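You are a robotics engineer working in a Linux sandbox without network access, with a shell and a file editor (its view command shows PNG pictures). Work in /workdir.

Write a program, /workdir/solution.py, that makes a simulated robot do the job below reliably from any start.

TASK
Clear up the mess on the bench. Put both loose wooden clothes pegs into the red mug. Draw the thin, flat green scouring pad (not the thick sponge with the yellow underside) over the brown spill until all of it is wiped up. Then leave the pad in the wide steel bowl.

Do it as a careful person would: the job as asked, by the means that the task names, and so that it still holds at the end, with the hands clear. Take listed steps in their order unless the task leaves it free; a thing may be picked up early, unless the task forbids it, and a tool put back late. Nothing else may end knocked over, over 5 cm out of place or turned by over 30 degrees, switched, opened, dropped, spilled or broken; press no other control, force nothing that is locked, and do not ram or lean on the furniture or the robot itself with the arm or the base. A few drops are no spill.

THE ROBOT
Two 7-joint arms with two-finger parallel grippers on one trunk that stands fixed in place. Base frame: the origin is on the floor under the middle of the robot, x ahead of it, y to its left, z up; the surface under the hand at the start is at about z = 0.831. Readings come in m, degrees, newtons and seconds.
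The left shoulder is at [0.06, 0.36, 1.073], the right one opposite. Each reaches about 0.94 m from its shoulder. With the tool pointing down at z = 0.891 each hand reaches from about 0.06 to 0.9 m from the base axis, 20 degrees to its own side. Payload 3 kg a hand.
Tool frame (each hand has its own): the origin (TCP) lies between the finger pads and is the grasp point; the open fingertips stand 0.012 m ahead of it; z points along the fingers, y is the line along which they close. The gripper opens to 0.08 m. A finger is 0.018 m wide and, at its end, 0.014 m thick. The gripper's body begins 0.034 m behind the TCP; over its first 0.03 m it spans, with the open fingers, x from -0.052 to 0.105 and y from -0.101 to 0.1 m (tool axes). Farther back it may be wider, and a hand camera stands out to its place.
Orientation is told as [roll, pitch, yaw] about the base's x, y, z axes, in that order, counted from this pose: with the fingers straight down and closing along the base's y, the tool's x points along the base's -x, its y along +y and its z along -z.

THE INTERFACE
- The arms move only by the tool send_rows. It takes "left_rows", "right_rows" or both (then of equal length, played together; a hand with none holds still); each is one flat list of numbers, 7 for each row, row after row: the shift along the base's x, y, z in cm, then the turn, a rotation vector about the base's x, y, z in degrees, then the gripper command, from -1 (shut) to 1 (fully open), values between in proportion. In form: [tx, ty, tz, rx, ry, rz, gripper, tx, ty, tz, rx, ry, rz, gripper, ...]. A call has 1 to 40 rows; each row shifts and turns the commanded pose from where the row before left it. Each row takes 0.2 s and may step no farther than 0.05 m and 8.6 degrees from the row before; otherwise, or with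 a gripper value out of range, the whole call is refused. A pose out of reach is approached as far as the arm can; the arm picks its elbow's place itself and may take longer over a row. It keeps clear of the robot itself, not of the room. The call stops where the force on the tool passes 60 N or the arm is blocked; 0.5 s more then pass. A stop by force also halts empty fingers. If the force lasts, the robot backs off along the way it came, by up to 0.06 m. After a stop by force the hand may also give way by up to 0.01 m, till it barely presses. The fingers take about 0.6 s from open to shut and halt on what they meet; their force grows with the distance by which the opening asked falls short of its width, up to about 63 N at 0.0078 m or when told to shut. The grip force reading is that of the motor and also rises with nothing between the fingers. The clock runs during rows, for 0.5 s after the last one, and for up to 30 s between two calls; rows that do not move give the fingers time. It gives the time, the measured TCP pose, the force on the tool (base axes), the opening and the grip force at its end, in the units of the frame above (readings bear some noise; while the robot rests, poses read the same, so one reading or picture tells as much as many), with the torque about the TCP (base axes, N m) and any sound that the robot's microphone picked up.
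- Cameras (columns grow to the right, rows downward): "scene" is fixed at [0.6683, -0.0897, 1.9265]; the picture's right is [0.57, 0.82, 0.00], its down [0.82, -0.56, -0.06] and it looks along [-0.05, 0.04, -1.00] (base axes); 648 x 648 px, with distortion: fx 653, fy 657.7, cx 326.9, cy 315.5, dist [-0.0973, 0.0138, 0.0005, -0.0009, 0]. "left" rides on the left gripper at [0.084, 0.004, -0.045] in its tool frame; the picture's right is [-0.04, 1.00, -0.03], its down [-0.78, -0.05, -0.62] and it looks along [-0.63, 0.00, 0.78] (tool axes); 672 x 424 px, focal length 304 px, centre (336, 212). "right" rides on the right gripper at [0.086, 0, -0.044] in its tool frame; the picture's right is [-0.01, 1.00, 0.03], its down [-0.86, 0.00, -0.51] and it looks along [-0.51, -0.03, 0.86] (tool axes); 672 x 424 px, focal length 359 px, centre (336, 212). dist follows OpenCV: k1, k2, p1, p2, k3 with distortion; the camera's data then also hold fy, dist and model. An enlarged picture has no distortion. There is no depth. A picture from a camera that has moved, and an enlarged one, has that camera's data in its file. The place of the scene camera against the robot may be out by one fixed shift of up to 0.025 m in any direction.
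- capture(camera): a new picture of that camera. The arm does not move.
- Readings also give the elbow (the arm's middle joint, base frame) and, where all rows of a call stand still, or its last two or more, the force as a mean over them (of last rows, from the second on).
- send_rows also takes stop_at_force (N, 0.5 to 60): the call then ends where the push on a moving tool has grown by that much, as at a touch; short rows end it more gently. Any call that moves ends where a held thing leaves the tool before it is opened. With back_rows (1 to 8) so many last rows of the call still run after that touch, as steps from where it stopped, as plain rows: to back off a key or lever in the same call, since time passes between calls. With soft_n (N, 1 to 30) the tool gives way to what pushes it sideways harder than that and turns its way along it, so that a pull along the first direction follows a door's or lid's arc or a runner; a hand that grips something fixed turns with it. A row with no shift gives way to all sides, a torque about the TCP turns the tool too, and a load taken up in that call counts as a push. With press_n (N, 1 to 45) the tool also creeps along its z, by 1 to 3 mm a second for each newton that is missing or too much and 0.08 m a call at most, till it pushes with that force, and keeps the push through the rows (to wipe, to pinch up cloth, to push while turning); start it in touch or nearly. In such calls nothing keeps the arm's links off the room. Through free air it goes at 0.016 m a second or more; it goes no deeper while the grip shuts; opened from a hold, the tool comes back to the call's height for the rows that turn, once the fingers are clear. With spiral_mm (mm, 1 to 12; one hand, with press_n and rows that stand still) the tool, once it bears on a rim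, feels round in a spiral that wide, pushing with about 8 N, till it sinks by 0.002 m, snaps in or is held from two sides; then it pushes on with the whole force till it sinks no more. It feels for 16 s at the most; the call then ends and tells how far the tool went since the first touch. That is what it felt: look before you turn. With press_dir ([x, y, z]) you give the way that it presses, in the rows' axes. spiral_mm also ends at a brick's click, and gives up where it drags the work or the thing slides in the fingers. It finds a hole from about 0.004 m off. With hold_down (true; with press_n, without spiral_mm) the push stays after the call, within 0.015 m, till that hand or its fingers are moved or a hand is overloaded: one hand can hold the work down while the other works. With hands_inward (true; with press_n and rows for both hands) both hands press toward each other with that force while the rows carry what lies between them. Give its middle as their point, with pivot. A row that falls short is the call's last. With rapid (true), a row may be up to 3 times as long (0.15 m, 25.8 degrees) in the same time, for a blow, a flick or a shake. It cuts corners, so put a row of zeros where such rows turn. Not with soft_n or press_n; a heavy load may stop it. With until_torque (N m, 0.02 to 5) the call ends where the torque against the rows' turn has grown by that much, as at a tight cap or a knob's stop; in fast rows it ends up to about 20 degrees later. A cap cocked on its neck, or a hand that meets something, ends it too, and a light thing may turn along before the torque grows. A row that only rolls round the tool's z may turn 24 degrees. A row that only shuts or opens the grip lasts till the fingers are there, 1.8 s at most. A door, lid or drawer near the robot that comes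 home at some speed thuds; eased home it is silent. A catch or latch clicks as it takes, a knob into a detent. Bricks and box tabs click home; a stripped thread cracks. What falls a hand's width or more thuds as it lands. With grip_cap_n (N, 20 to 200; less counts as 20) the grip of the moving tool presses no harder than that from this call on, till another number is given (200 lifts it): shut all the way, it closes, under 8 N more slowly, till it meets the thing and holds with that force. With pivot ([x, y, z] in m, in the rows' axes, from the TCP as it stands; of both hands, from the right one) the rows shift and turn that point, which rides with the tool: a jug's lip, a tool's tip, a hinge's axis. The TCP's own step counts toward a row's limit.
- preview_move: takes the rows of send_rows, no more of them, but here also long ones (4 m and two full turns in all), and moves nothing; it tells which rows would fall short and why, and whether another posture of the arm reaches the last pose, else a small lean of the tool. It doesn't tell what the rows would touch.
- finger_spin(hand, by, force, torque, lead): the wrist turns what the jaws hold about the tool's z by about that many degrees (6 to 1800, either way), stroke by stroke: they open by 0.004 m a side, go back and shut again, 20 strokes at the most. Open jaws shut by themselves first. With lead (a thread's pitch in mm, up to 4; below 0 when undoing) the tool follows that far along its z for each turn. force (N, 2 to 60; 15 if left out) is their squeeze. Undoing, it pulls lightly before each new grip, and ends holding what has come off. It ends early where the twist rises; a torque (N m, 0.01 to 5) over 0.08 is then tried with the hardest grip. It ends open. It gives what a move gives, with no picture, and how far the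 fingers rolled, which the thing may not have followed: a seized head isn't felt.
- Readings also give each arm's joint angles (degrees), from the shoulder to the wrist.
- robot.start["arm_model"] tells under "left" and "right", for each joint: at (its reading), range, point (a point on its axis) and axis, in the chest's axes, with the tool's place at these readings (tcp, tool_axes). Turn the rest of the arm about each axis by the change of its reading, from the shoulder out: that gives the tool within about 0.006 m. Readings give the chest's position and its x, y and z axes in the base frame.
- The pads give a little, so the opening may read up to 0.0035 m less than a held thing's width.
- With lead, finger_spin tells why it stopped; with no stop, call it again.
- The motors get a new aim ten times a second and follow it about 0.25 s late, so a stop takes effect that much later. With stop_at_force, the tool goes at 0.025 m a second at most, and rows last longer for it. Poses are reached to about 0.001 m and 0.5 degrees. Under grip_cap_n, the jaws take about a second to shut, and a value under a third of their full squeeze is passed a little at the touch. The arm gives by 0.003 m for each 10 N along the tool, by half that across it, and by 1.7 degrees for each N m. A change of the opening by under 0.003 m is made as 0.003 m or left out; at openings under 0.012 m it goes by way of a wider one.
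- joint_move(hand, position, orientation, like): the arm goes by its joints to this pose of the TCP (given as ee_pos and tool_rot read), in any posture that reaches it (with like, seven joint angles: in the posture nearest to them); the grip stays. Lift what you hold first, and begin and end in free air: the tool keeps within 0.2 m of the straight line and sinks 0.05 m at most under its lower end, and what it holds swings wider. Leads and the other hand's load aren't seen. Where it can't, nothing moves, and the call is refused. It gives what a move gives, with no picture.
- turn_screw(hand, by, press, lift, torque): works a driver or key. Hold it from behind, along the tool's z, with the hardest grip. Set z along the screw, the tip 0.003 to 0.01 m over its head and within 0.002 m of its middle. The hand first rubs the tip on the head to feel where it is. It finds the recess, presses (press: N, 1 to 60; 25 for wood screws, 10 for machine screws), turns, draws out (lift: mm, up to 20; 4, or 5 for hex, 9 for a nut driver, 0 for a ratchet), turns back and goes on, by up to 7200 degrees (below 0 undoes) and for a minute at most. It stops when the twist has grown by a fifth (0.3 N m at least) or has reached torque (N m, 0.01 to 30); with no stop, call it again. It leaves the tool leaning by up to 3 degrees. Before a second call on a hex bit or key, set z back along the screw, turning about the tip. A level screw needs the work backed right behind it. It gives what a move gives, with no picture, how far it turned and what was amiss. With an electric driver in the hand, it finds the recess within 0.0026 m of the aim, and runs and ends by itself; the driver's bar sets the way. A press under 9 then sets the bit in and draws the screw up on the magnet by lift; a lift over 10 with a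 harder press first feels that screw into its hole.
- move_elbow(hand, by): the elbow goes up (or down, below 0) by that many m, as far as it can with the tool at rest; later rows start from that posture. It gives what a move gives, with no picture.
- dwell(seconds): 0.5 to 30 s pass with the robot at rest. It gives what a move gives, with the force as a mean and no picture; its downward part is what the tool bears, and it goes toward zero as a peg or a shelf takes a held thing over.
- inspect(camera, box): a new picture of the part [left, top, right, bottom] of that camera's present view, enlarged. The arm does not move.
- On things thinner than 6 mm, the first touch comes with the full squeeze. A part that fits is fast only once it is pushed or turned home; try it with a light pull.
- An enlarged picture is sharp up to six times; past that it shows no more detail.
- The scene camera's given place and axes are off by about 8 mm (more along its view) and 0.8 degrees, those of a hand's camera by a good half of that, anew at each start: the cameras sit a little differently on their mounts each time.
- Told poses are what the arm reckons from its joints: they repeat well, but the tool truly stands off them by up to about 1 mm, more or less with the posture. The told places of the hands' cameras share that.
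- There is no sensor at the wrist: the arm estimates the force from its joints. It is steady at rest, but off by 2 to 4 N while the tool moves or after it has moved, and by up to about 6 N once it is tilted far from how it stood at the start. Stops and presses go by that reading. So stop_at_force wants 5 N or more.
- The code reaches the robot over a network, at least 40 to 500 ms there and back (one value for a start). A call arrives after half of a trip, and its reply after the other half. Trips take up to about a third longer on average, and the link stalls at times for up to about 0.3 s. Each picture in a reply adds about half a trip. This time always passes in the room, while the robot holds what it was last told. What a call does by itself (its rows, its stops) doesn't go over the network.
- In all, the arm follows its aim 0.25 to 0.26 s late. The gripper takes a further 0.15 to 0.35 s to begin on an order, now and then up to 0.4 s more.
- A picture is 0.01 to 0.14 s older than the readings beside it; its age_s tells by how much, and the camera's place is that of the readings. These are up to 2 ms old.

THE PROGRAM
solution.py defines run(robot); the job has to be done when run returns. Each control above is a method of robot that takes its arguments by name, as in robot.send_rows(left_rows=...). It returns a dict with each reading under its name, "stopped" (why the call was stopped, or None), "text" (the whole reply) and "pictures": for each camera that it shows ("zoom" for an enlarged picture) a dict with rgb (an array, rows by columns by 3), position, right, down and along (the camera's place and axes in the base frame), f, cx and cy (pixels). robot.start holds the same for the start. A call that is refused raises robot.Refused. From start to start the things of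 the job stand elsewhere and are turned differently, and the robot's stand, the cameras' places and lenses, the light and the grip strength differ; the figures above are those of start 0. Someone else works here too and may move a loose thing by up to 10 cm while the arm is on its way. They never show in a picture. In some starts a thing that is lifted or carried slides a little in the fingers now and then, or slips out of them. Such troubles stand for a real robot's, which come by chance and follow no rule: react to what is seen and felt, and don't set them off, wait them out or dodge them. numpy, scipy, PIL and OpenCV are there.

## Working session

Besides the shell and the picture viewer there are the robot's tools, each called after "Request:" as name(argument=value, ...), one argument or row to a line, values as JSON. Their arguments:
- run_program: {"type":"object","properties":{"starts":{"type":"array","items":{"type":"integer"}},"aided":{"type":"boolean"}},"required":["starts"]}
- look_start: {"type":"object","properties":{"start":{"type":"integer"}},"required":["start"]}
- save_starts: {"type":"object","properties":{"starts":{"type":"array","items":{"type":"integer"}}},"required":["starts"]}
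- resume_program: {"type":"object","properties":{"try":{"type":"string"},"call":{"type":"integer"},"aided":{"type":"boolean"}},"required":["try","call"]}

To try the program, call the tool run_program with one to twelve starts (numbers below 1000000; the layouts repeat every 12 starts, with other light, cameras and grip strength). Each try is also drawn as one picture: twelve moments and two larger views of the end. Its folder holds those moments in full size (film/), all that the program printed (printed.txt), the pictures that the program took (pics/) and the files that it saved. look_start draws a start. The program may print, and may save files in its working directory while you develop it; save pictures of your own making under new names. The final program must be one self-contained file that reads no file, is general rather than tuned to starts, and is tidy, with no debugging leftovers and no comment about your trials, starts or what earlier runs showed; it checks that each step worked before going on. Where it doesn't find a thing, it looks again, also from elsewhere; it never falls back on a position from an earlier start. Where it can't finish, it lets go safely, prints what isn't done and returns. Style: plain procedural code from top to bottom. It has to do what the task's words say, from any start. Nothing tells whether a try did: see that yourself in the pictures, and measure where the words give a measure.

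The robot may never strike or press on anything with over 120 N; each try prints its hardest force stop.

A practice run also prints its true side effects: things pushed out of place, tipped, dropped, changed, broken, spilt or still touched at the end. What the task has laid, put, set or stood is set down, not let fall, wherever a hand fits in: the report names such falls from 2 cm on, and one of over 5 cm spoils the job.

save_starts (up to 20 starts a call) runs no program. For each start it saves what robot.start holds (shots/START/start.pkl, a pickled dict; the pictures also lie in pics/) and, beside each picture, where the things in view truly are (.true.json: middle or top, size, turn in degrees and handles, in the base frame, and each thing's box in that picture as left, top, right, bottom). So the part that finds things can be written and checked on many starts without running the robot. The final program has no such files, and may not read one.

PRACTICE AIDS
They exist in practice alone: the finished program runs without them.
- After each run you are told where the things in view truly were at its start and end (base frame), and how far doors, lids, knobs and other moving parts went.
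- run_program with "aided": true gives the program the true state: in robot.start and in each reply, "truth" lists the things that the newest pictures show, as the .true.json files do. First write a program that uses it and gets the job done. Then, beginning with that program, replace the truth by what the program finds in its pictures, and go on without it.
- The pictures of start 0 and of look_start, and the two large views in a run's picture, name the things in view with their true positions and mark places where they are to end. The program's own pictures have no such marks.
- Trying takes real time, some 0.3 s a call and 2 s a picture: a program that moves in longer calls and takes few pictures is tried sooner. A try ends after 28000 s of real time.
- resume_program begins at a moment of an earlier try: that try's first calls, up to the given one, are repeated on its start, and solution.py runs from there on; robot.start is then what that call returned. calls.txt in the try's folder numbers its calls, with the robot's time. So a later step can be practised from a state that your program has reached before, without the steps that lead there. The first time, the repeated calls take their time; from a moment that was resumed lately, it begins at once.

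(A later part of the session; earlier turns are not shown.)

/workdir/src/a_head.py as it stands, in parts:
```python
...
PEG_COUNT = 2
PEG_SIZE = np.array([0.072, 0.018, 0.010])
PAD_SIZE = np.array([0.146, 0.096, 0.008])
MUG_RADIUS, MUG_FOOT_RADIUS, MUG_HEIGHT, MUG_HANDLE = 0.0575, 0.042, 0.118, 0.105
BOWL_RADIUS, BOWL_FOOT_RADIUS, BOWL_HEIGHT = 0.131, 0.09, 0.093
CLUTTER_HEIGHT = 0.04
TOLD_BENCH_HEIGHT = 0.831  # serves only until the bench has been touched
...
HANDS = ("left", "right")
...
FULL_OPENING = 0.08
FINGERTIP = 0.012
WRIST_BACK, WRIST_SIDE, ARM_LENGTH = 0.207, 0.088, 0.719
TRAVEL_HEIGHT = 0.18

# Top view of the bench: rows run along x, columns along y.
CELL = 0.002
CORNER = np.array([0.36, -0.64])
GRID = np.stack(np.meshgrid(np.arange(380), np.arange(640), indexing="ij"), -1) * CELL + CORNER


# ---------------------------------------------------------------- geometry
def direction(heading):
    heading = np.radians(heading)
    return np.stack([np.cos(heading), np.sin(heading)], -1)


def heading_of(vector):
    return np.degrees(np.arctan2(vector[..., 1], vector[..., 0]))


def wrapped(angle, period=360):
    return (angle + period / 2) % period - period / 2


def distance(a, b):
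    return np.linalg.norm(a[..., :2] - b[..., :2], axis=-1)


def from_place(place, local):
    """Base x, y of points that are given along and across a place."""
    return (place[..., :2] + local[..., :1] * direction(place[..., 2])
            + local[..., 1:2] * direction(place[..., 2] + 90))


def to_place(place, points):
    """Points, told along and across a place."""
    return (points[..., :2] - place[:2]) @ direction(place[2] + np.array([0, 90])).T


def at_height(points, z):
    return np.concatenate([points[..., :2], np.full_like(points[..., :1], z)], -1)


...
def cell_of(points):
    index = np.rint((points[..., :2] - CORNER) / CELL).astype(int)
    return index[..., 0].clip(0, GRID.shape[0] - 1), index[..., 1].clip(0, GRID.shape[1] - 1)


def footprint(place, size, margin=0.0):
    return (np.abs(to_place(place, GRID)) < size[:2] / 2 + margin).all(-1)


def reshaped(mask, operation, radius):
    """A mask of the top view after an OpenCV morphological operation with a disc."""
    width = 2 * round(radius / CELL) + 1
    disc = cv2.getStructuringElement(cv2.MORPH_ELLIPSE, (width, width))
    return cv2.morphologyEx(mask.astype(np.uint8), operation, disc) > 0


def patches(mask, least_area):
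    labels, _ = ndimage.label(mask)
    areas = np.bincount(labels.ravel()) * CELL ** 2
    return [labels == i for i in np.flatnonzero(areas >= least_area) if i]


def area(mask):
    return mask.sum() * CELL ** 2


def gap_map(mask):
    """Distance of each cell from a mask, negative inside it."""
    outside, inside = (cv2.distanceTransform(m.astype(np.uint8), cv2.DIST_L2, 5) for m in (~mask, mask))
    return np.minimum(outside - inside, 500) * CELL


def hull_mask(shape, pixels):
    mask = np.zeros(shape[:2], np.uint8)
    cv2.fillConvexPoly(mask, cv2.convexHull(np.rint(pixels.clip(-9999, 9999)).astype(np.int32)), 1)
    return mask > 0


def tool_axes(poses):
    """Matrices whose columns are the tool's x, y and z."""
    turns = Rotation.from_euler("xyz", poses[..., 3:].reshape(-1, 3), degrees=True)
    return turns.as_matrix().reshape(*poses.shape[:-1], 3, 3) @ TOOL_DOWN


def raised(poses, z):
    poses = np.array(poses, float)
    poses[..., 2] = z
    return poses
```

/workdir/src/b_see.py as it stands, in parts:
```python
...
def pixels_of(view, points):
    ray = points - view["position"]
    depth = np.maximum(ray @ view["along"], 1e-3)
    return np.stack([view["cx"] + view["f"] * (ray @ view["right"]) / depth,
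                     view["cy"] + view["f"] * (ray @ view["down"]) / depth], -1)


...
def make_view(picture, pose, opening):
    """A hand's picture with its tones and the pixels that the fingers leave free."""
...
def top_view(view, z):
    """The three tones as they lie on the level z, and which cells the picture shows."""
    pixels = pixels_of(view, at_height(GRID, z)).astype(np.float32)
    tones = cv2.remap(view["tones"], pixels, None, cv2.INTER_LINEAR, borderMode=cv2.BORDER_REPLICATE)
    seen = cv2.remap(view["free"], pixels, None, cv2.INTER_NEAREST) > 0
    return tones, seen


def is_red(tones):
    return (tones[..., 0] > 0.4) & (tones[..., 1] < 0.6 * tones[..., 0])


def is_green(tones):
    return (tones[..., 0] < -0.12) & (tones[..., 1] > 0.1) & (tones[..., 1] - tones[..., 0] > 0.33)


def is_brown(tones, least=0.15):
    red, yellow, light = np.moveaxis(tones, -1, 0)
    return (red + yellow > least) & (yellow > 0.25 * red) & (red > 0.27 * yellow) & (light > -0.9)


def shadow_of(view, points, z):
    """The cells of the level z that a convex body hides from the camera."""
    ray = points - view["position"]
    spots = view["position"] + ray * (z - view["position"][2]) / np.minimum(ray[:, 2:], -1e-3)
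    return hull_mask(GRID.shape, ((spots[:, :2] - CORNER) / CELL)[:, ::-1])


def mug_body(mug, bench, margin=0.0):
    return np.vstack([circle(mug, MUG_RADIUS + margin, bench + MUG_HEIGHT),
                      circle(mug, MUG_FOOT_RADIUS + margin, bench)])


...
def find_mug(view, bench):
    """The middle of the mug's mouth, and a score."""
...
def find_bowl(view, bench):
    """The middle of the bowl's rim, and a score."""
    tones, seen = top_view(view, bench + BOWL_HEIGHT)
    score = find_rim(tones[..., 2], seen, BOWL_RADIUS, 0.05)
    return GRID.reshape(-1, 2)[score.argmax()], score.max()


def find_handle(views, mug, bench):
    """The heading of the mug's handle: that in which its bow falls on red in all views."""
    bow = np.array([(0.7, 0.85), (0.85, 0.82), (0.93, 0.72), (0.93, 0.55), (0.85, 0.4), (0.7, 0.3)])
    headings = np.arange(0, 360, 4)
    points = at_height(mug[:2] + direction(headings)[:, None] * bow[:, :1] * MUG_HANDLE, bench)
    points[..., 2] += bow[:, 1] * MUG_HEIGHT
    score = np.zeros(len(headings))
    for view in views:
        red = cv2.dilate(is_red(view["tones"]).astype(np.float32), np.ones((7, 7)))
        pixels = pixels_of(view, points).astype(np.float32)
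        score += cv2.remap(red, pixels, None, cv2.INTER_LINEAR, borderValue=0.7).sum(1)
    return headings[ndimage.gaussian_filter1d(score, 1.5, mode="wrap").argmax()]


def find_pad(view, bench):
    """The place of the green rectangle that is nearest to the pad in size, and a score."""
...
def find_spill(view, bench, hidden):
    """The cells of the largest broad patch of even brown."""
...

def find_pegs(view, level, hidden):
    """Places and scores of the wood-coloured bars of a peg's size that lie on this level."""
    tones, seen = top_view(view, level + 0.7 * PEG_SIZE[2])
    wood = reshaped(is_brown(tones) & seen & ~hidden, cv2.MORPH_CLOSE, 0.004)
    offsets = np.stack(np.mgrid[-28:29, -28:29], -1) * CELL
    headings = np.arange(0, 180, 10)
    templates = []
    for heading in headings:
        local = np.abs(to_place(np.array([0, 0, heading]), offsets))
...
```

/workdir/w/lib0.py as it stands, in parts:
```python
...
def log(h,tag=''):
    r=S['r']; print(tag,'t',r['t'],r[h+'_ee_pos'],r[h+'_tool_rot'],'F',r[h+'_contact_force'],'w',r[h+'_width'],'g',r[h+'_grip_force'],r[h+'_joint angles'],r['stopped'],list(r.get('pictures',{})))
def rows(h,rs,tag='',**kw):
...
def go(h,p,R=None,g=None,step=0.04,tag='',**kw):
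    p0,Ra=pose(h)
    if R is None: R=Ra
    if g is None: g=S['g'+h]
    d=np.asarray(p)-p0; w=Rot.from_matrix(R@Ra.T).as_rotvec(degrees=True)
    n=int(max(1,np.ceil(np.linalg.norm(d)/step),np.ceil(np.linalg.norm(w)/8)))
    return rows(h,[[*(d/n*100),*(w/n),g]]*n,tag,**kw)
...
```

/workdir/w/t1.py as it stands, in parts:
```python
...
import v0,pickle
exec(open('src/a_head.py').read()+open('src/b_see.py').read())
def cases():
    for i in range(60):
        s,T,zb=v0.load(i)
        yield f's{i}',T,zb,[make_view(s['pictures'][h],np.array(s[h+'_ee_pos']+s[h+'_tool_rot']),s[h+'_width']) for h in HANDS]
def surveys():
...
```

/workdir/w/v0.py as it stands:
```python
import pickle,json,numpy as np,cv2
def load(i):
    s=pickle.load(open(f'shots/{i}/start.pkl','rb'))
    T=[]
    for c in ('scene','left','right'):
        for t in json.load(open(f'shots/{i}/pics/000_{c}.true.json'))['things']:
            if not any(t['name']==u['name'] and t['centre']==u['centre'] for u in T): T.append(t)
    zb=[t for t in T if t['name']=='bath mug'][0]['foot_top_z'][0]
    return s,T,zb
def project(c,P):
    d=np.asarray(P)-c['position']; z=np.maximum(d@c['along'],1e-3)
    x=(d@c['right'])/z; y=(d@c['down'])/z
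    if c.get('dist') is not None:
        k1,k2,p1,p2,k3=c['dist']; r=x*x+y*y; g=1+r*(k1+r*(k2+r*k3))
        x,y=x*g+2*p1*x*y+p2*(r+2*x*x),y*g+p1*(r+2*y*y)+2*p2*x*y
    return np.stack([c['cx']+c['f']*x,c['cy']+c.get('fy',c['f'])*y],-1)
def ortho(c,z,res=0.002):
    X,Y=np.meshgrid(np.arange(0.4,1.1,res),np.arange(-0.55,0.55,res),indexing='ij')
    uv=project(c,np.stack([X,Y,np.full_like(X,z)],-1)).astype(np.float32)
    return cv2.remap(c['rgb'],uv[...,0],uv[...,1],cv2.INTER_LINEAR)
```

View /workdir/w/b.png

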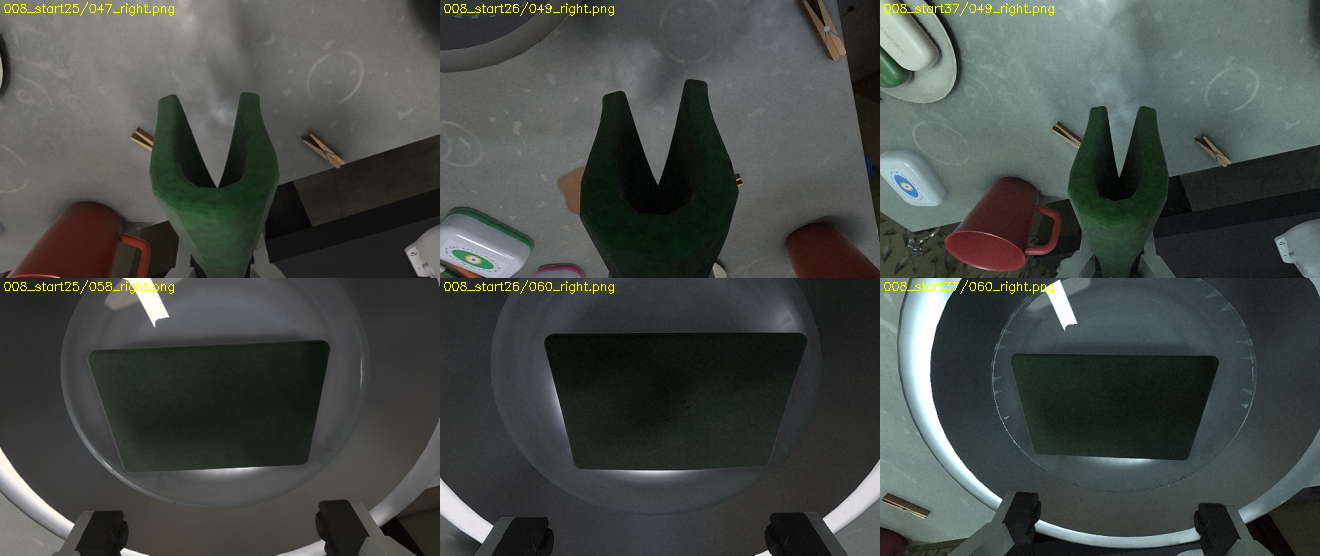

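```bash
cd /workdir && python - <<'E'
s=open('src/b_see.py').read()
s=s.replace('''    """The three tones as they lie on the level z, and which cells the picture shows."""''','''    """The three tones as they lie on the level z, and the cells that are seen steeply enough."""''')
s=s.replace('''    seen = cv2.remap(view["free"], pixels, None, cv2.INTER_NEAREST) > 0
    return tones, seen''','''    steep = distance(GRID, view["position"]) < 1.7 * (view["position"][2] - z)
    return tones, steep & (cv2.remap(view["free"], pixels, None, cv2.INTER_NEAREST) > 0)''')
s=s.replace("top_view(view, bench + BOWL_HEIGHT)","top_view(view, bench + 0.92 * BOWL_HEIGHT)")
i=s.index('def find_pegs'); 
s=s[:i]+'''def find_bars(mask):
    """Places of the bars in a mask that have a peg's size."""
    offsets = np.stack(np.mgrid[-28:29, -28:29], -1) * CELL
    headings = np.arange(0, 180, 10)
    templates = []
    for heading in headings:
        local = np.abs(to_place(np.array([0, 0, heading]), offsets))
        bar = (local < (0.031, 0.005)).all(-1)
        sides = (local < (0.031, 0.024)).all(-1) & (local[..., 1] > 0.017)
        ends = (local < (0.054, 0.008)).all(-1) & (local[..., 0] > 0.045)
        templates.append(bar / bar.sum() - 0.7 * sides / sides.sum() - 0.5 * ends / ends.sum())
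    bars = []
    for patch in patches(mask, 0.0005):
        window = ndimage.find_objects(patch.astype(int))[0]
        part, cells = patch[window].astype(np.float32), GRID[window]
        for _ in range(PEG_COUNT):
            scores = np.array([cv2.filter2D(part, -1, t, borderType=cv2.BORDER_CONSTANT) for t in templates])
            k, i, j = np.unravel_index(scores.argmax(), scores.shape)
            if scores.max() < 0.6:
                break
            place = np.array([*cells[i, j], headings[k]])
            for _ in range(3):
                own = (np.abs(to_place(place, cells)) < (0.044, 0.014)).all(-1) & (part > 0)
                place[2] = wrapped(heading_of(np.linalg.eigh(np.cov(cells[own].T))[1][:, 1]), 180)
                place[:2] = from_place(place, np.percentile(to_place(place, cells[own]), (2, 98), 0).mean(0))
            bars.append(place)
            part[own] = 0
    return bars


def find_pegs(view, bench, hidden, ground):
    """Places of the bars that are wholly in view, lie on free ground and are of pale wood with dark gaps."""
    tones, seen = top_view(view, bench + 0.7 * PEG_SIZE[2])
    seen &= ~hidden
    wood = is_brown(tones) & seen
    pegs = []
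    for place in find_bars(reshaped(wood, cv2.MORPH_CLOSE, 0.004)):
        around = footprint(place, PEG_SIZE, 0.03) & ~footprint(place, PEG_SIZE, 0.012)
        if seen[footprint(place, PEG_SIZE, 0.002)].mean() < 0.93 or ground[around].mean() < 0.3:
            continue
        own = tones[footprint(place, PEG_SIZE, 0.006) & wood]
        red, yellow, _ = np.median(own, 0)
        pale = np.percentile(own[:, 2], 85) > np.median(tones[around & ground, 2]) - 0.12
        if 0.09 < red < 0.3 and 0.21 < red + yellow < 0.6 and pale and own[:, 2].std() > 0.07:
            pegs.append(place)
    return pegs


def find_bare_bench(view, bench):
    """The cells that show nothing but bench."""
    tones, seen = top_view(view, bench)
    smooth = cv2.GaussianBlur(tones, (0, 0), 1.2)
    edge = np.hypot(*np.gradient(cv2.medianBlur(smooth[..., 2].copy(), 5))) > 0.04
    marked = (edge | (np.hypot(smooth[..., 0], smooth[..., 1]) > 0.055)) & seen
    covered = without_specks(reshaped(marked, cv2.MORPH_CLOSE, 0.002), 0.0005)
    return without_specks(reshaped(seen & ~covered & (smooth[..., 2] > -0.8), cv2.MORPH_OPEN, 0.006), 0.008)


def green_between_fingers(view, pose):
    """Whether the pad hangs in the hand."""
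    spots = np.array([(x, y, 0.02) for x in (0, 0.015, 0.03) for y in (-0.008, 0, 0.008)])
    pixels = pixels_of(view, pose[:3] + spots @ tool_axes(pose).T).astype(np.float32)
    return is_green(cv2.remap(view["tones"], pixels[None], None, cv2.INTER_LINEAR)).mean() > 0.4


'''
open('src/b_see.py','w').write(s)
s=open('src/a_head.py').read()
s=s.replace('''def area(mask):''','''def without_specks(mask, least_area):
    return np.any([np.zeros_like(mask), *patches(mask, least_area)], 0)


def area(mask):''')
s=s.rstrip()+'''


def in_steps(poses, step):
    """A path through the poses, in steps no longer than this and turns to match."""
    path = [poses[0]]
    for start, end in zip(poses, poses[1:]):
        length = max(np.linalg.norm(end[:3] - start[:3]), np.linalg.norm(end[3:] - start[3:]) / 200)
        path.extend(np.linspace(start, end, max(1, int(np.ceil(length / step - 1e-6))) + 1)[1:])
    return np.array(path)


'''
s=s.replace('''TRAVEL_HEIGHT = 0.18
''','''TWIST_LIMIT = 148
TRAVEL_HEIGHT = 0.18
HAND_BALLS = np.array(  # x, y, z in the tool frame and radius: body, cable box, camera and wrist
    [(x, y, z, 0.012) for x in (-0.02, 0.02) for y in np.linspace(-0.091, 0.091, 9) for z in (-0.046, -0.09)]
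    + [(x, y, z, 0.012) for x in (-0.043, 0.05, 0.075, 0.1) for y in (-0.013, 0.013) for z in (-0.046, -0.075)]
    + [(0, 0, z, 0.06) for z in (-0.16, -0.21, -0.25)])
''')
s=s.replace('''GRID = np.stack(np.meshgrid(np.arange(380), np.arange(640), indexing="ij"), -1) * CELL + CORNER
''','''GRID = np.stack(np.meshgrid(np.arange(380), np.arange(640), indexing="ij"), -1) * CELL + CORNER
NOWHERE = np.zeros(GRID.shape[:2], bool)
''')
open('src/a_head.py','w').write(s)
E
cat > src/c_move.py <<'E'
# ---------------------------------------------------------------- moving the arms

def new_job(robot):
    """What the program knows: the arms' build, the newest readings and the things found so far."""
    job = SimpleNamespace(robot=robot, reading=robot.start, shoulder={}, twist_middle={}, opening={},
                          force_bias=0.0, bench=TOLD_BENCH_HEIGHT, top=NOWHERE, clear=NOWHERE,
                          mug=None, bowl=None, pad=None, spill=None, pegs=[], failed_poses=[])
    for hand in HANDS:
        model = robot.start["arm_model"][hand]
        job.shoulder[hand] = np.dot(model["point"][1], robot.start["chest axes"]) + robot.start["chest position"]
        job.twist_middle[hand] = -np.mean(model["range"][6]) * np.dot(model["axis"][6], model["tool_axes"][2])
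        job.opening[hand] = FULL_OPENING
    return job


def outward(job, hand, points):
    return heading_of(points[..., :2] - job.shoulder[hand][:2])


def twist_of(job, hand, poses):
    """How far the last joint stands from the middle of its range."""
    return poses[..., 5] - outward(job, hand, poses) - job.twist_middle[hand]


def wrist_of(job, hand, poses):
    """Where the forearm ends, and how much of the arm's length is then to spare."""
    along = tool_axes(poses)[..., 2]
    back = poses[..., :3] - WRIST_BACK * along
    side = np.cross(np.cross(along, job.shoulder[hand] - back), along)
    wrist = back + WRIST_SIDE * side / np.linalg.norm(side, axis=-1, keepdims=True)
    return wrist, ARM_LENGTH - np.linalg.norm(wrist - job.shoulder[hand], axis=-1)


def within_reach(job, hand, poses):
    """The poses, drawn toward the shoulder where the arm is too short for them."""
    poses = np.array(poses, float)
    for _ in range(3):
        lacking = np.maximum(0.005 - wrist_of(job, hand, poses)[1], 0)
        poses[..., :2] -= lacking[..., None] * direction(outward(job, hand, poses))
    return poses


def pose_of(job, hand):
    pose = np.array([*job.reading[hand + "_ee_pos"], *job.reading[hand + "_tool_rot"]], float)
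    twist = twist_of(job, hand, pose)
    pose[5] += wrapped(twist) - twist
    return pose


def upright_pose(job, hand, point, height, yaw):
    """The fingers straight down over a point, turned as nearly to this yaw as the wrist easily goes."""
    pose = np.array([point[0], point[1], job.bench + height, 0, 0, yaw])
    twist = twist_of(job, hand, pose)
    pose[5] += np.clip(twist, 15 - TWIST_LIMIT, TWIST_LIMIT - 15) - twist
    return pose


def send(job, hand, steps, openings, **options):
    """Play shifts and turns with these openings. Gives why the hand was stopped, or None."""
    grips = np.broadcast_to(openings, len(steps)) * 2 / FULL_OPENING - 1
    rows = np.column_stack([steps[:, :3] * 100, steps[:, 3:], grips.clip(-1, 1)])
    for first in range(0, len(rows), 40):
        job.reading = job.robot.send_rows(**{hand + "_rows": rows[first:first + 40].ravel().tolist()}, **options)
        if job.reading["stopped"]:
            break
    return job.reading["stopped"]


def follow(job, hand, poses, step=0.04, **options):
    path = in_steps(np.vstack([pose_of(job, hand), poses]), step)
    axes = tool_axes(path)
    turns = Rotation.from_matrix(axes[1:] @ axes[:-1].transpose(0, 2, 1)).as_rotvec(degrees=True)
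    return send(job, hand, np.hstack([np.diff(path[:, :3], axis=0), turns]), job.opening[hand], **options)


def set_grip(job, hand, opening, rows=1, **options):
    job.opening[hand] = opening
    send(job, hand, np.zeros((rows, 6)), opening, **options)


def travel(job, hand, pose):
    """Go to a pose in free air: up first, if the hand is low, with the other hand out of the way."""
    other = HANDS[1 - HANDS.index(hand)]
    if distance(pose_of(job, other), pose) < 0.28:
        aside = job.shoulder[other] * (1, 1.55, 1) + (0.3, 0, 0)
        follow(job, other, upright_pose(job, other, aside, LOOKOUTS[0][2], 0))
    here = pose_of(job, hand)
    way = in_steps([here, raised(here, max(here[2], job.bench + TRAVEL_HEIGHT)), pose], 0.035)
    return follow(job, hand, within_reach(job, hand, way[1:]))


def lower(job, hand, pose, beyond=0.0):
    """Feel the way down to a pose, or so far beyond it. Gives how far above the pose the hand ends."""
    travel(job, hand, raised(pose, job.bench + TRAVEL_HEIGHT))
    follow(job, hand, within_reach(job, hand, raised(pose, job.bench + MUG_HEIGHT + 0.035)), 0.02)
    if not follow(job, hand, raised(pose, pose[2] + 0.02), 0.005, stop_at_force=9):
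        job.force_bias = float(np.clip(job.reading[hand + "_contact_force"][2], -4, 4))
        follow(job, hand, raised(pose, pose[2] - beyond), 0.003, stop_at_force=6)
    return pose_of(job, hand)[2] - pose[2]


def pressing(job, force):
    return dict(press_n=force + job.force_bias, press_dir=[0, 0, -1])


E
cat > src/d_look.py <<'E'
# ---------------------------------------------------------------- looking round

def take_view(job, hand):
    picture = job.robot.capture(camera=hand)["pictures"][hand]
    return make_view(picture, pose_of(job, hand), job.reading[hand + "_width"])


def hidden_by_vessels(job, view):
    hidden = NOWHERE
    for place, body in ((job.mug, mug_body), (job.bowl, bowl_body)):
        if place is not None:
            hidden = hidden | shadow_of(view, body(place, job.bench), job.bench)
    return hidden


def note_vessels(job, view):
    """Take the places of mug and bowl from a view. Gives the names of those that it shows."""
    found = []
    middle, score = find_mug(view, job.bench)
    if score > 0.45:
        stayed = job.mug is not None and distance(job.mug, middle) < 0.02
        job.mug = np.array([*middle, job.mug[2] if stayed else find_handle(view, middle, job.bench)])
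        found.append("mug")
    middle, score = find_bowl(view, job.bench)
    if score > 0.52:
        job.bowl = middle
        found.append("bowl")
    return found


def note_things(job, view):
    """Bring what is known of the bench up to date with a view."""
    note_vessels(job, view)
    hidden = hidden_by_vessels(job, view)
    ground = find_bare_bench(view, job.bench) & ~hidden
    if ground.any():
        widest = max(patches(ground, 0), key=area)
        job.top = hull_mask(GRID.shape, np.argwhere(job.top | widest)[:, ::-1])
    in_view = reshaped(top_view(view, job.bench)[1] & ~hidden, cv2.MORPH_ERODE, 0.01)

    pad, score = find_pad(view, job.bench)
    if score > 0.82:
        job.pad = pad
        ground = ground | footprint(pad, PAD_SIZE, 0.012)
    elif job.pad is not None and ground[footprint(job.pad, PAD_SIZE)].mean() > 0.25:
        job.pad = None

    spill = find_spill(view, job.bench, hidden | ~job.top)
    if spill.any() and in_view[spill].all():
        job.spill = spill
    ground = ground | reshaped(spill, cv2.MORPH_DILATE, 0.01)

    hidden = hidden | spill | (gap_map(job.top) > 0.04)
    pegs = [peg for peg in find_pegs(view, job.bench, hidden, ground)
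            if min(distance(peg, job.shoulder[hand]) for hand in HANDS) < ARM_LENGTH + WRIST_BACK + 0.03]
    job.pegs = pegs + [old for old in job.pegs if not in_view[footprint(old, PEG_SIZE)].all()
                       and all(distance(old, peg) > 0.035 for peg in pegs)]
    job.clear = np.any([job.clear, ground, *(footprint(peg, PEG_SIZE, 0.012) for peg in pegs)], 0)


def go_to_lookout(job, hand, lookout):
    x, y, height = lookout
    job.opening[hand] = FULL_OPENING
    pose = upright_pose(job, hand, (x, y * np.sign(job.shoulder[hand][1])), height, 0)
    for _ in range(2):
        if np.linalg.norm(pose_of(job, hand)[:3] - pose[:3]) > 0.02:
            travel(job, hand, pose)


def survey(job, *wanted):
    """Look the bench over afresh, from one lookout after another until all that is wanted is found."""
    job.mug, job.bowl, job.pad, job.pegs, job.clear = None, None, None, [], NOWHERE
    for hand in sorted(HANDS, key=lambda hand: pose_of(job, hand)[2]):
        go_to_lookout(job, hand, LOOKOUTS[0])
    for lookout in LOOKOUTS:
        for hand in HANDS:
            go_to_lookout(job, hand, lookout)
            note_things(job, take_view(job, hand))
            go_to_lookout(job, hand, LOOKOUTS[0])
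        if all(np.any(getattr(job, name)) for name in ("mug", "bowl", *wanted)):
            return True
    return False


def look_at(job, hand, pose, height=TRAVEL_HEIGHT, setback=0.04):
    """A view of where a pose points, from this high up its line and set back toward the camera's side."""
    axes = tool_axes(pose)
    viewpoint = pose.copy()
    viewpoint[:3] += axes[:, 2] * (job.bench + height - pose[2]) / axes[2, 2] + axes[:, 0] * setback
    travel(job, hand, raised(viewpoint, job.bench + height))
    return take_view(job, hand)


def come_over(job, planner):
    """Plan, look closely at the spot and plan again, until the thing is where the hand is."""
    plan = planner(job)
    for _ in range(3):
        if plan is None:
            break
        note_things(job, look_at(job, plan.hand, plan.poses[0]))
        earlier, plan = plan, planner(job)
        if plan and plan.hand != earlier.hand:
            go_to_lookout(job, earlier.hand, LOOKOUTS[0])
        elif plan and distance(plan.poses[0], earlier.poses[0]) < 0.05:
            break
    return plan


def carry_over(job, hand, vessel, height, setback):
    """Bring the hand over the mug or the bowl, and make sure of where that stands now."""
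    for rise in (0, 0.12):
        pose = upright_pose(job, hand, getattr(job, vessel), 0, pose_of(job, hand)[5])
        if vessel in note_vessels(job, look_at(job, hand, pose, height + rise, setback + rise)):
            return True
        if job.reading["stopped"]:
            break
    return False


E
cat > src/e_plan.py <<'E'
# ---------------------------------------------------------------- choosing how to take hold

def obstacles(job, moved=None):
    """Gap maps of what is on the bench, but for the thing that is to be moved."""
    handle = footprint(np.array([*from_place(job.mug, np.array([MUG_HANDLE / 2, 0])), job.mug[2]]),
                       np.array([MUG_HANDLE, 0.02]))
    things = [(peg, PEG_SIZE) for peg in job.pegs] + [(job.pad, PAD_SIZE)]
    flat = [footprint(place, size) for place, size in things if place is not None and place is not moved]
    return SimpleNamespace(mug=gap_map((distance(GRID, job.mug) < MUG_RADIUS) | handle),
                           bowl=gap_map(distance(GRID, job.bowl) < BOWL_RADIUS),
                           clutter=gap_map(reshaped(job.top & ~job.clear, cv2.MORPH_OPEN, 0.008)),
                           flat=gap_map(np.any([NOWHERE, *flat], 0)),
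                           spill=gap_map(NOWHERE if job.spill is None else job.spill),
                           edge=gap_map(~job.top))


def shortfall(room, wanted):
    """A cost: 0 with the wanted room, 1 with none, and up to 4 for an overlap."""
    return np.clip(1 - room / wanted, 0, 2) ** 2


def crowding(job, hand, gaps, poses, openings):
    """For each run of poses, a cost for how near hand and forearm come to anything."""
    fingers = np.tile([(0, -0.007, 0.001, 0.011), (0, 0.007, 0.001, 0.011),
                       (0, -0.012, -0.022, 0.015), (0, 0.012, -0.022, 0.015)], (len(poses), 1, 1))
    fingers[..., 1] += np.sign(fingers[..., 1]) * openings[:, None] / 2
    balls = np.concatenate([fingers, np.tile(HAND_BALLS, (len(poses), 1, 1))], 1)
    points = poses[:, :, None, :3] + np.einsum("cnij,cbj->cnbi", tool_axes(poses), balls[..., :3])
    wrist = wrist_of(job, hand, poses)[0][:, :, None]
    forearm = wrist + (job.shoulder[hand] - wrist) * np.linspace(0, 0.3, 5)[:, None]
    points = np.concatenate([points, forearm], 2)
    radii = np.concatenate([balls[0, :, 3], np.full(5, 0.06)])
    cells, heights = cell_of(points), points[..., 2] - job.bench
    mug, bowl, clutter, flat, spill = (
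        (np.maximum(gap[cells], heights - top) - radii).min((1, 2))
        for gap, top in ((gaps.mug, MUG_HEIGHT), (gaps.bowl, BOWL_HEIGHT), (gaps.clutter, CLUTTER_HEIGHT),
                         (gaps.flat, PEG_SIZE[2]), (gaps.spill, 0.002)))
    tall = np.minimum(mug, bowl)
    return (np.where(tall < 0.007, np.inf, 4 * shortfall(tall, 0.035)) + 2 * shortfall(clutter, 0.02)
            + 2 * shortfall(flat, 0.008) + 0.5 * shortfall(spill, 0.006))


def best_plan(job, gaps, routes, holds, height, route_costs=0.0, hand_costs=(0.0, 0.0)):
    """The cheapest hand, route and hold that the arm reaches and that keep clear, or None.

    A route is a run of places that the thing passes. A hold is: shift along the thing,
    yaw against it, pitch, opening and cost.
    """
    along, turn, pitch, opening, hold_costs = np.array(holds, float).T
    routes = np.array(routes, float)[:, None]
    poses = np.zeros((len(routes), len(holds), routes.shape[2], 6))
    poses[..., :2] = routes[..., :2] + along[:, None, None] * direction(routes[..., 2])
    poses[..., 2] = job.bench + height + FINGERTIP
    poses[..., 4] = pitch[:, None]
    poses[..., 5] = routes[..., 2] + turn[:, None]
    poses = poses.reshape(-1, *poses.shape[2:])
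    openings = np.tile(opening, len(routes))
    best = SimpleNamespace(cost=np.inf)
    for hand, hand_cost in zip(HANDS, hand_costs):
        twist = twist_of(job, hand, poses[:, :1])
        poses[..., 5] += wrapped(twist) - twist
        spare = wrist_of(job, hand, poses)[1].min(1)
        costs = (np.add.outer(np.broadcast_to(route_costs, len(routes)), hold_costs).ravel() + hand_cost
                 + 1.5 * shortfall(spare, 0.03) + np.abs(poses[:, 0, 5] - pose_of(job, hand)[5]) / 250)
        costs[(spare < 0.005) | (np.abs(twist_of(job, hand, poses)).max(1) > TWIST_LIMIT)] = np.inf
        for batch in np.array_split(np.argsort(costs), len(costs) // 200 + 1):
            if costs[batch[0]] >= best.cost:
                break
            totals = costs[batch] + crowding(job, hand, gaps, poses[batch], openings[batch])
            i = batch[totals.argmin()]
            if totals.min() < best.cost:
                best = SimpleNamespace(cost=totals.min(), hand=hand, poses=poses[i].copy(), opening=openings[i],
                                       place=routes[0, 0, 0])
    return best if best.cost < np.inf else None


def cheapest(plans):
    return min(filter(None, plans), key=lambda plan: plan.cost, default=None)


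def reaches(job, hand, point, height):
    return wrist_of(job, hand, upright_pose(job, hand, point, height, 0))[1] > 0.02


def roomy_spot(job, gaps, radius):
    """A free spot of the bench that both hands reach, well away from mug and bowl."""
    farther = np.max([distance(GRID, job.shoulder[hand]) for hand in HANDS], 0)
    low = np.min([gaps.clutter, gaps.flat, gaps.spill, gaps.edge], 0)
    cost = (shortfall(np.minimum(gaps.mug, gaps.bowl), 0.2) + 3 * shortfall(low, radius + 0.03)
            + shortfall(ARM_LENGTH + WRIST_SIDE - farther, 0.06))
    return GRID.reshape(-1, 2)[cost.argmin()]


def route_cost(gaps, route, size):
    """A cost for turning a flat thing on this route and for what its outline comes near."""
    outline = np.array(list(product(np.linspace(-0.5, 0.5, 7), np.linspace(-0.5, 0.5, 5)))) * size[:2]
    cells = cell_of(from_place(route[1:, None], outline))
    room = np.min([gaps.mug[cells], gaps.bowl[cells] + 0.02, gaps.clutter[cells], gaps.flat[cells],
                   gaps.edge[cells] + 0.01], (0, 2))
    cost = shortfall(room, 0.015)
    return cost.max() + 2 * cost.mean() + (np.ptp(route[:, 2]) / 90) ** 2


def plan_peg_grip(job, gaps, peg):
    holds = []
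    for along, skew, flip, pitch in product((0, -0.009, 0.009, -0.018, 0.018), range(-36, 37, 9), (0, 180),
                                            (0, -9, -17, 9, 18, 26, 34, 40)):
        opening = (0.046 + 0.018 * abs(np.sin(np.radians(skew)))) / np.cos(np.radians(skew))
        cost = 1.5 * (along / 0.018) ** 2 + 2 * (skew / 36) ** 2 + 1.5 * (pitch / 34) ** 2
        holds += [(along, skew + flip, pitch, opening, cost), (along, skew + flip, pitch, opening - 0.01, cost + 0.7)]
    on_pad = job.pad is not None and footprint(job.pad, PAD_SIZE)[cell_of(peg)]
    return best_plan(job, gaps, [[peg]], holds, PAD_SIZE[2] * on_pad,
                     hand_costs=[0 if reaches(job, hand, job.mug, MUG_HEIGHT) else 3 for hand in HANDS])


def plan_pinch(job, gaps, pad):
    holds = [(0, turn, 0, FULL_OPENING, 0) for turn in (-90, 90)]
    return best_plan(job, gaps, [[pad]], holds, PAD_SIZE[2],
                     hand_costs=[0 if reaches(job, hand, job.bowl, BOWL_HEIGHT) else np.inf for hand in HANDS])


def plan_shift(job, place, size, opening, plan_grip):
    """Drag a flat thing to a place nearby where it can be gripped."""
    gaps = obstacles(job, place)
    routes, costs = [], []
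    for length, heading in product((0.04, 0.08, 0.12), range(0, 360, 30)):
        route = np.linspace(place, place + (*length * direction(heading), 0), 4)
        grip = gaps.edge[cell_of(route[-1])] > 0.03 and plan_grip(job, gaps, route[-1])
        if grip:
            routes.append(route)
            costs.append(grip.cost + route_cost(gaps, route, size) + 5 * length
                         + shortfall(gaps.spill[cell_of(route[1:])].min(), size[0] / 2))
    holds = [(0, turn, pitch, opening, (pitch / 34) ** 2)
             for turn, pitch in product(range(0, 360, 15), (0, -9, -17, 12, 24, 34))]
    return best_plan(job, gaps, routes, holds, size[2], costs) if routes else None


def plan_next_peg(job):
    return cheapest(plan_peg_grip(job, obstacles(job, peg), peg) for peg in job.pegs)


def plan_peg_shift(job):
    return cheapest(plan_shift(job, peg, PEG_SIZE, 0.0, plan_peg_grip) for peg in job.pegs)


def plan_pad_lift(job):
    return None if job.pad is None else plan_pinch(job, obstacles(job, job.pad), job.pad)


def plan_pad_shift(job):
    return None if job.pad is None else plan_shift(job, job.pad, PAD_SIZE, WIPE_OPENING, plan_pinch)


def wiping_route(job, heading, park):
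    """The pad's places: out to the spill, twice round so that it passes over all of it, and off again."""
    frame = np.array([*park, heading])
    spill = to_place(frame, GRID[job.spill])
    away = np.where(spill.mean(0) < 0, -1, 1)
    cover = PAD_SIZE[:2] / 2 - WIPE_OVERLAP
    far = (spill * away).max(0) - cover
    near = np.minimum((spill * away).min(0) + cover, far - 0.04)
    corners = np.array([near, (far[0], near[1]), far, (near[0], far[1])]) * away
    loop = at_height(from_place(frame, corners), heading)
    return np.vstack([np.linspace(job.pad, loop[0], 4)[:-1], loop, loop, np.linspace(loop[0], frame, 3)])


def plan_wipe(job):
    if job.pad is None:
        return None
    gaps = obstacles(job, job.pad)
    park = roomy_spot(job, gaps, PAD_SIZE[0] / 2)
    routes = [wiping_route(job, job.pad[2] + turn, park) for turn in range(-90, 91, 15)]
    holds = [(along, turn, pitch, WIPE_OPENING, (along / 0.035) ** 2 + 2 * (pitch / 34) ** 2)
             for along, turn, pitch in product((0, -0.02, 0.02, -0.035, 0.035), range(0, 360, 15), (0, -9, -17, 17, 30))
             if abs(along) + 0.035 * abs(np.sin(np.radians(turn))) < PAD_SIZE[0] / 2 - 0.015]
    return best_plan(job, gaps, routes, holds, PAD_SIZE[2], [route_cost(gaps, route, PAD_SIZE) for route in routes])


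E
cat > src/f_job.py <<'E'
# ---------------------------------------------------------------- the steps of the job

def touch_bench(job):
    """Find the bench's height by touching a free spot."""
    for _ in range(3):
        if not survey(job):
            break
        gaps = obstacles(job)
        spot = np.array([*roomy_spot(job, gaps, 0.03), 0])
        plan = best_plan(job, gaps, [[spot]], [(0, turn, 0, 0.02, 0) for turn in range(0, 360, 30)], 0)
        if plan is None:
            continue
        job.opening[plan.hand] = plan.opening
        above = lower(job, plan.hand, plan.poses[0], beyond=0.04)
        if job.reading["stopped"] and above < 0.03:
            job.bench += above
            return True
        job.failed_poses.append(plan.poses[0])
    return False


def set_fingers_down(job, plan):
    """Touch down as planned. Tells whether the fingers met the surface at the height expected."""
    job.opening[plan.hand] = plan.opening
    return abs(lower(job, plan.hand, plan.poses[0], beyond=0.01)) < 0.004


def drag(job, plan):
    """Press the fingertips on a flat thing and draw it along its route."""
    if plan is None or not set_fingers_down(job, plan):
        return False
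    set_grip(job, plan.hand, plan.opening, rows=2, **pressing(job, DRAG_FORCE))
    return not follow(job, plan.hand, raised(plan.poses[1:], pose_of(job, plan.hand)[2]), 0.015,
                      **pressing(job, DRAG_FORCE))


def holds_peg(job, hand):
    return 0.004 < job.reading[hand + "_width"] < 0.024


def grip_peg(job, plan):
    if not set_fingers_down(job, plan):
        return False
    here = pose_of(job, plan.hand)
    follow(job, plan.hand, raised(here, here[2] + 0.002))
    set_grip(job, plan.hand, 0.0, grip_cap_n=PEG_GRIP_FORCE)
    if holds_peg(job, plan.hand):
        return True
    set_grip(job, plan.hand, plan.opening)
    return False


def lay_peg_down(job, plan):
    """Lay the held peg where either hand can take it afresh."""
    gaps = obstacles(job)
    pitch = plan.poses[0, 4]
    spot = np.array([*roomy_spot(job, gaps, PEG_SIZE[0] / 2), 0])
    down = best_plan(job, gaps, [[spot]], [(0, turn, pitch, 0.04, 0) for turn in range(0, 360, 15)], 0,
                     hand_costs=[0 if hand == plan.hand else np.inf for hand in HANDS])
    lower(job, plan.hand, (down or plan).poses[0], beyond=0.01)
    set_grip(job, plan.hand, 0.04)


def release_in_mug(job, plan):
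    """Lower the held peg into the mug as far as the hand goes, and let go. Tells whether that was done."""
    hand = plan.hand
    if not carry_over(job, hand, "mug", MUG_HEIGHT + 0.1, 0.02) or not holds_peg(job, hand):
        return False
    pose = upright_pose(job, hand, job.mug, MUG_HEIGHT - 0.027, pose_of(job, hand)[5])
    overhang = to_place(plan.poses[0, [0, 1, 5]], plan.place)[0]
    pose[:2] -= 0.7 * overhang * direction(pose[5])
    if lower(job, hand, pose) > 0.012 or not holds_peg(job, hand):
        return False
    set_grip(job, hand, 0.028, rows=5)
    return True


def wood_in_mug(job, hand):
    pose = upright_pose(job, hand, job.mug, 0, pose_of(job, hand)[5])
    view = look_at(job, hand, pose, MUG_HEIGHT + 0.12, 0.0)
    return 1


def clear_pegs(job):
    """Put the pegs into the mug. Tells whether all of them are there."""
    in_mug = misses = 0
    for _ in range(12):
        if in_mug >= PEG_COUNT or not survey(job, "pegs"):
            break
        plan = come_over(job, plan_next_peg) if misses < 3 else None
        if plan is None:
            drag(job, come_over(job, plan_peg_shift))
            misses = 0
        elif not grip_peg(job, plan):
            job.failed_poses.append(plan.poses[0])
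            misses += 1
        elif release_in_mug(job, plan):
            in_mug += wood_in_mug(job, plan.hand)
        elif holds_peg(job, plan.hand):
            lay_peg_down(job, plan)
    return in_mug >= PEG_COUNT


def spill_is_gone(job, hand, stain):
    """Look closely at where the spill was, and note what is left of it."""
    middle = GRID[stain].mean(0)
    job.opening[hand] = FULL_OPENING
    view = look_at(job, hand, upright_pose(job, hand, middle, 0, outward(job, hand, middle)), 0.22, 0.06)
    tones, seen = top_view(view, job.bench)
    left = without_specks(is_brown(tones, 0.1) & seen & (gap_map(stain) < 0.03), 0.00002)
    left |= without_specks(stain & (is_green(tones) | ~seen), 0.0001)
    if left.any():
        job.spill = left
    return not left.any()


def wipe_spill(job):
    """Draw the pad over the spill until no brown is left. Tells whether it is gone."""
    stain = NOWHERE
    for _ in range(6):
        if not survey(job, "pad", "spill"):
            break
        plan = come_over(job, plan_wipe)
        stain = stain | job.spill
        if drag(job, plan) and spill_is_gone(job, plan.hand, stain):
            job.spill = None
            return True
    return False


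def holds_pad(job, hand):
    return green_between_fingers(take_view(job, hand), pose_of(job, hand))


def pinch_pad(job, plan):
    """Pinch the pad up into a fold. Tells whether it hangs in the fingers."""
    if not set_fingers_down(job, plan):
        return False
    set_grip(job, plan.hand, FULL_OPENING, rows=3, grip_cap_n=200, **pressing(job, PINCH_FORCE))
    set_grip(job, plan.hand, 0.0, rows=6, **pressing(job, PINCH_FORCE))
    follow(job, plan.hand, raised(plan.poses[0], job.bench + PAD_HANG + 0.01), 0.02)
    if job.reading[plan.hand + "_width"] > 0.0012 and holds_pad(job, plan.hand):
        return True
    let_pad_unfold(job, plan.hand)
    return False


def let_pad_unfold(job, hand):
    job.opening[hand] = FULL_OPENING
    send(job, hand, np.zeros((10, 6)), np.linspace(0.01, FULL_OPENING + 0.02, 10))


def pad_is_in_bowl(job, hand):
    pose = upright_pose(job, hand, job.bowl, 0, pose_of(job, hand)[5])
    view = look_at(job, hand, pose, 0.26, 0.08)
    note_vessels(job, view)
    tones, seen = top_view(view, job.bench + BOWL_HEIGHT / 2)
    green = is_green(tones) & seen & (distance(GRID, job.bowl) < BOWL_RADIUS - 0.01)
    return area(green) > 0.5 * PAD_SIZE[0] * PAD_SIZE[1] and not green_between_fingers(view, pose_of(job, hand))


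def stow_pad(job):
    """Leave the pad in the bowl. Tells whether it lies there."""
    for _ in range(8):
        if not survey(job, "pad"):
            break
        plan = come_over(job, plan_pad_lift)
        if plan is None:
            drag(job, come_over(job, plan_pad_shift))
        elif pinch_pad(job, plan):
            hand = plan.hand
            found = carry_over(job, hand, "bowl", 0.26, 0.08)
            target = job.bowl if found else plan.place
            lower(job, hand, upright_pose(job, hand, target, PAD_HANG + 0.003, pose_of(job, hand)[5]))
            let_pad_unfold(job, hand)
            if pad_is_in_bowl(job, hand):
                return True
    return False


def run(robot):
    job = new_job(robot)
    open_steps = {"the pegs are not both in the mug": clear_pegs,
                  "the spill is not wiped up": wipe_spill,
                  "the pad is not in the bowl": stow_pad}
    if touch_bench(job):
        for lack, step in list(open_steps.items()):
            if step(job):
                del open_steps[lack]
    for hand in sorted(HANDS, key=lambda hand: pose_of(job, hand)[2]):
        go_to_lookout(job, hand, LOOKOUTS[0])
    print("Not done: " + "; ".join(open_steps) if open_steps else "Done.")
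E
python - <<'E'
s=open('/workdir/src/a_head.py').read()
s=s.replace('''# Top view of the bench''','''# How the work is done.
LOOKOUTS = ((0.43, 0.30, 0.46), (0.58, 0.08, 0.42), (0.56, 0.46, 0.42), (0.34, 0.14, 0.36))  # x, sideways, height
PEG_GRIP_FORCE, DRAG_FORCE, PINCH_FORCE = 30, 8, 17
WIPE_OPENING, WIPE_OVERLAP = 0.04, 0.02
PAD_HANG = 0.058  # from the TCP down to the ends of the pinched pad

# Top view of the bench''')
open('/workdir/src/a_head.py','w').write(s)
s=open('/workdir/src/b_see.py').read()
s=s.replace('''def find_handle(views, mug, bench):
    """The heading of the mug's handle: that in which its bow falls on red in all views."""''','''def find_handle(view, mug, bench):
    """The heading of the mug's handle: that in which its bow best falls on red."""''')
s=s.replace('''    score = np.zeros(len(headings))
    for view in views:
        red = cv2.dilate(is_red(view["tones"]).astype(np.float32), np.ones((7, 7)))
        pixels = pixels_of(view, points).astype(np.float32)
        score += cv2.remap(red, pixels, None, cv2.INTER_LINEAR, borderValue=0.7).sum(1)
''','''    red = cv2.dilate(is_red(view["tones"]).astype(np.float32), np.ones((7, 7)))
    red[hull_mask(red.shape, pixels_of(view, mug_body(mug, bench, 0.006)))] = 0.7
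    score = cv2.remap(red, pixels_of(view, points).astype(np.float32), None, cv2.INTER_LINEAR, borderValue=0.7).sum(1)
''')
open('/workdir/src/b_see.py','w').write(s)
s=open('/workdir/src/e_plan.py').read()
s=s.replace('''        costs[(spare < 0.005)''','''        for failed in job.failed_poses:
            costs += 2 * (np.abs(poses[:, 0] - failed) < (0.007, 0.007, 1, 1, 12, 14)).all(1)
        costs[(spare < 0.005)''')
open('/workdir/src/e_plan.py','w').write(s)
E
cat > w/t5.py <<'E'
# offline: survey perception + planners
import sys,glob,time,pickle; sys.path.insert(0,'w')
import v0
exec(''.join(open(f).read() for f in sorted(glob.glob('src/[a-f]_*.py'))))
np.set_printoptions(suppress=True,linewidth=200,precision=3)
def truths(T):
    g=lambda n:[t for t in T if t['name']==n]
    m=g('bath mug')[0]; hd=m['yaw']+180
    mug=np.array([*(np.array(m['centre'][:2])-0.0235*direction(hd)),hd])
    p=g('scouring pad')[0]; k=np.array(p['corners']); e=k[0]-k[3]
    if np.linalg.norm(e)<0.12: e=k[1]-k[0]
    return mug,np.array(g('steel bowl')[0]['centre'][:2]),np.array([*p['centre'][:2],heading_of(e)]),[np.array([*t['centre'][:2],t['yaw']]) for t in g('clothes peg')]
def fake_job(s,zb):
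    job=new_job(SimpleNamespace(start=s)); job.bench=zb
    job.reading=dict(s,left_ee_pos=[0.43,0.3,zb+0.46],right_ee_pos=[0.43,-0.3,zb+0.46])
    return job
def show(p): return None if p is None else f'{p.hand} c={p.cost:.2f} o={p.opening:.3f} off={to_place(p.place,p.poses[0])[0]:.3f} turn={wrapped(p.poses[0,5]-p.place[2],180):.0f} pitch={p.poses[0,4]:.0f} yaw={p.poses[0,5]:.0f}>{p.poses[-1,5]:.0f}'
if __name__=='__main__':
  for f in sorted(glob.glob('runs/*/survey.pkl')):
    i=int(f.split('start')[1].split('/')[0]); s,T,zb=v0.load(i); r=pickle.load(open(f,'rb'))
    job=fake_job(s,zb); t0=time.time()
    for h,c in zip(HANDS,r): note_things(job,make_view(c['pictures'][h],pose_of(job,h),0.08))
    mug,bowl,pad,pegs=truths(T); t1=time.time()
    a=plan_next_peg(job); t2=time.time(); P=job.pegs; job.pegs=[]; b=plan_wipe(job); t3=time.time()
    print(i,'err',*[round(distance(x,y)*1e3) for x,y in((job.mug,mug),(job.bowl,bowl),(job.pad,pad))],round(wrapped(job.mug[2]-mug[2])),[round(min(distance(p,t) for t in pegs)*1e3) if min(distance(p,t) for t in pegs)<0.03 else p for p in P],round(area(job.spill)*1e4),'|',show(a),'|',show(b),f'{t1-t0:.1f} {t2-t1:.1f} {t3-t2:.1f}')
E
python w/t5.py
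```

```text
1 err 4 8 3 0 [7, 6] 61 | left c=0.11 o=0.046 off=0.000 turn=0 pitch=0 yaw=26>26 | right c=2.00 o=0.040 off=0.000 turn=-60 pitch=-17 yaw=7>22 1.2 0.1 0.3
10 err 3 7 2 1 [1, 3, array([  0.873,  -0.618, -18.575]), array([ 0.935, -0.569, -5.873]), array([  0.906,  -0.541, -14.134])] 63 | left c=0.45 o=0.046 off=0.000 turn=0 pitch=-9 yaw=82>82 | left c=0.54 o=0.040 off=-0.020 turn=-0 pitch=-9 yaw=-10>-25 1.4 0.3 0.3
13 err 7 6 6 4 [4, 4, array([  0.877,  -0.622, -17.021])] 62 | left c=0.11 o=0.046 off=0.000 turn=0 pitch=0 yaw=26>26 | right c=0.76 o=0.040 off=0.000 turn=-60 pitch=-17 yaw=6>6 1.2 0.2 0.3
15 err 1 8 9 -2 [7, 11] 66 | left c=4.48 o=0.054 off=-0.009 turn=-18 pitch=34 yaw=-220>-220 | right c=1.32 o=0.040 off=-0.020 turn=15 pitch=-17 yaw=1>31 1.1 0.1 0.3
24 err 9 10 3 -2 [5, 4, array([ 0.885, -0.627, -8.632])] 59 | left c=0.44 o=0.046 off=0.000 turn=0 pitch=0 yaw=-110>-110 | right c=0.56 o=0.040 off=0.000 turn=15 pitch=-17 yaw=-4>-4 1.2 0.2 0.3
3 err 3 15 6 -6 [5, 7, array([ 0.851, -0.593, -6.222]), array([ 0.878, -0.62 , -9.655])] 63 | left c=4.11 o=0.070 off=-0.009 turn=36 pitch=-17 yaw=27>27 | right c=0.94 o=0.040 off=-0.020 turn=15 pitch=-17 yaw=0>15 1.2 0.3 0.3
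14 err 5 18 11 -1 [11, 11, array([  0.908,  -0.62 , -20.208]), array([  0.968,  -0.551, -25.053]), array([  0.922,  -0.554, -30.641])] 57 | left c=0.00 o=0.046 off=0.000 turn=0 pitch=0 yaw=-1>-1 | left c=0.89 o=0.040 off=-0.020 turn=0 pitch=-9 yaw=-28>-28 1.2 0.3 0.2
22 err 7 14 6 1 [10, 7, array([  0.82 ,  -0.626, -13.707]), array([  0.893,  -0.626, -11.572])] 61 | left c=0.36 o=0.046 off=0.000 turn=0 pitch=0 yaw=81>81 | left c=0.58 o=0.040 off=-0.020 turn=0 pitch=-9 yaw=-10>-25 1.3 0.2 0.2
25 err 5 15 8 4 [9, 8, array([ 0.863, -0.627, -4.341]), array([ 0.841, -0.606,  0.286])] 60 | left c=0.11 o=0.046 off=0.000 turn=0 pitch=0 yaw=27>27 | right c=0.56 o=0.040 off=0.000 turn=-60 pitch=-17 yaw=6>-9 1.2 0.2 0.3
26 err 2 9 5 -1 [2, 5] 62 | left c=0.01 o=0.046 off=0.000 turn=-0 pitch=0 yaw=1>1 | left c=1.40 o=0.040 off=-0.020 turn=15 pitch=-17 yaw=-11>-11 1.1 0.1 0.2
27 err 7 11 6 -2 [7, 8] 67 | left c=4.04 o=0.054 off=-0.009 turn=-18 pitch=34 yaw=-221>-221 | right c=1.18 o=0.040 off=-0.020 turn=15 pitch=-17 yaw=-0>30 1.2 0.1 0.3
36 err 4 9 4 -2 [1, 5, array([  0.888,  -0.626, -10.593])] 59 | left c=0.44 o=0.046 off=0.000 turn=0 pitch=0 yaw=-110>-110 | right c=0.57 o=0.040 off=-0.020 turn=15 pitch=-9 yaw=-4>11 1.2 0.2 0.3
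37 err 5 8 9 0 [5, 9, array([ 0.864, -0.626, -9.168])] 63 | left c=0.10 o=0.046 off=0.000 turn=-0 pitch=0 yaw=26>26 | right c=0.77 o=0.040 off=0.000 turn=-45 pitch=-17 yaw=21>21 1.1 0.2 0.3
38 err 1 7 6 -5 [3, 8] 63 | left c=0.00 o=0.046 off=0.000 turn=0 pitch=0 yaw=-1>-1 | left c=1.41 o=0.040 off=-0.020 turn=15 pitch=-17 yaw=-13>-13 1.1 0.1 0.2Traceback (most recent call last):
  File "/workdir/w/t5.py", line 24, in <module>
    a=plan_next_peg(job); t2=time.time(); P=job.pegs; job.pegs=[]; b=plan_wipe(job); t3=time.time()
                                                                     ~~~~~~~~~^^^^^
  File "<string>", line 756, in plan_wipe
  File "<string>", line 746, in wiping_route
ValueError: setting an array element with a sequence. The requested array has an inhomogeneous shape after 1 dimensions. The detected shape was (4,) + inhomogeneous part.
```

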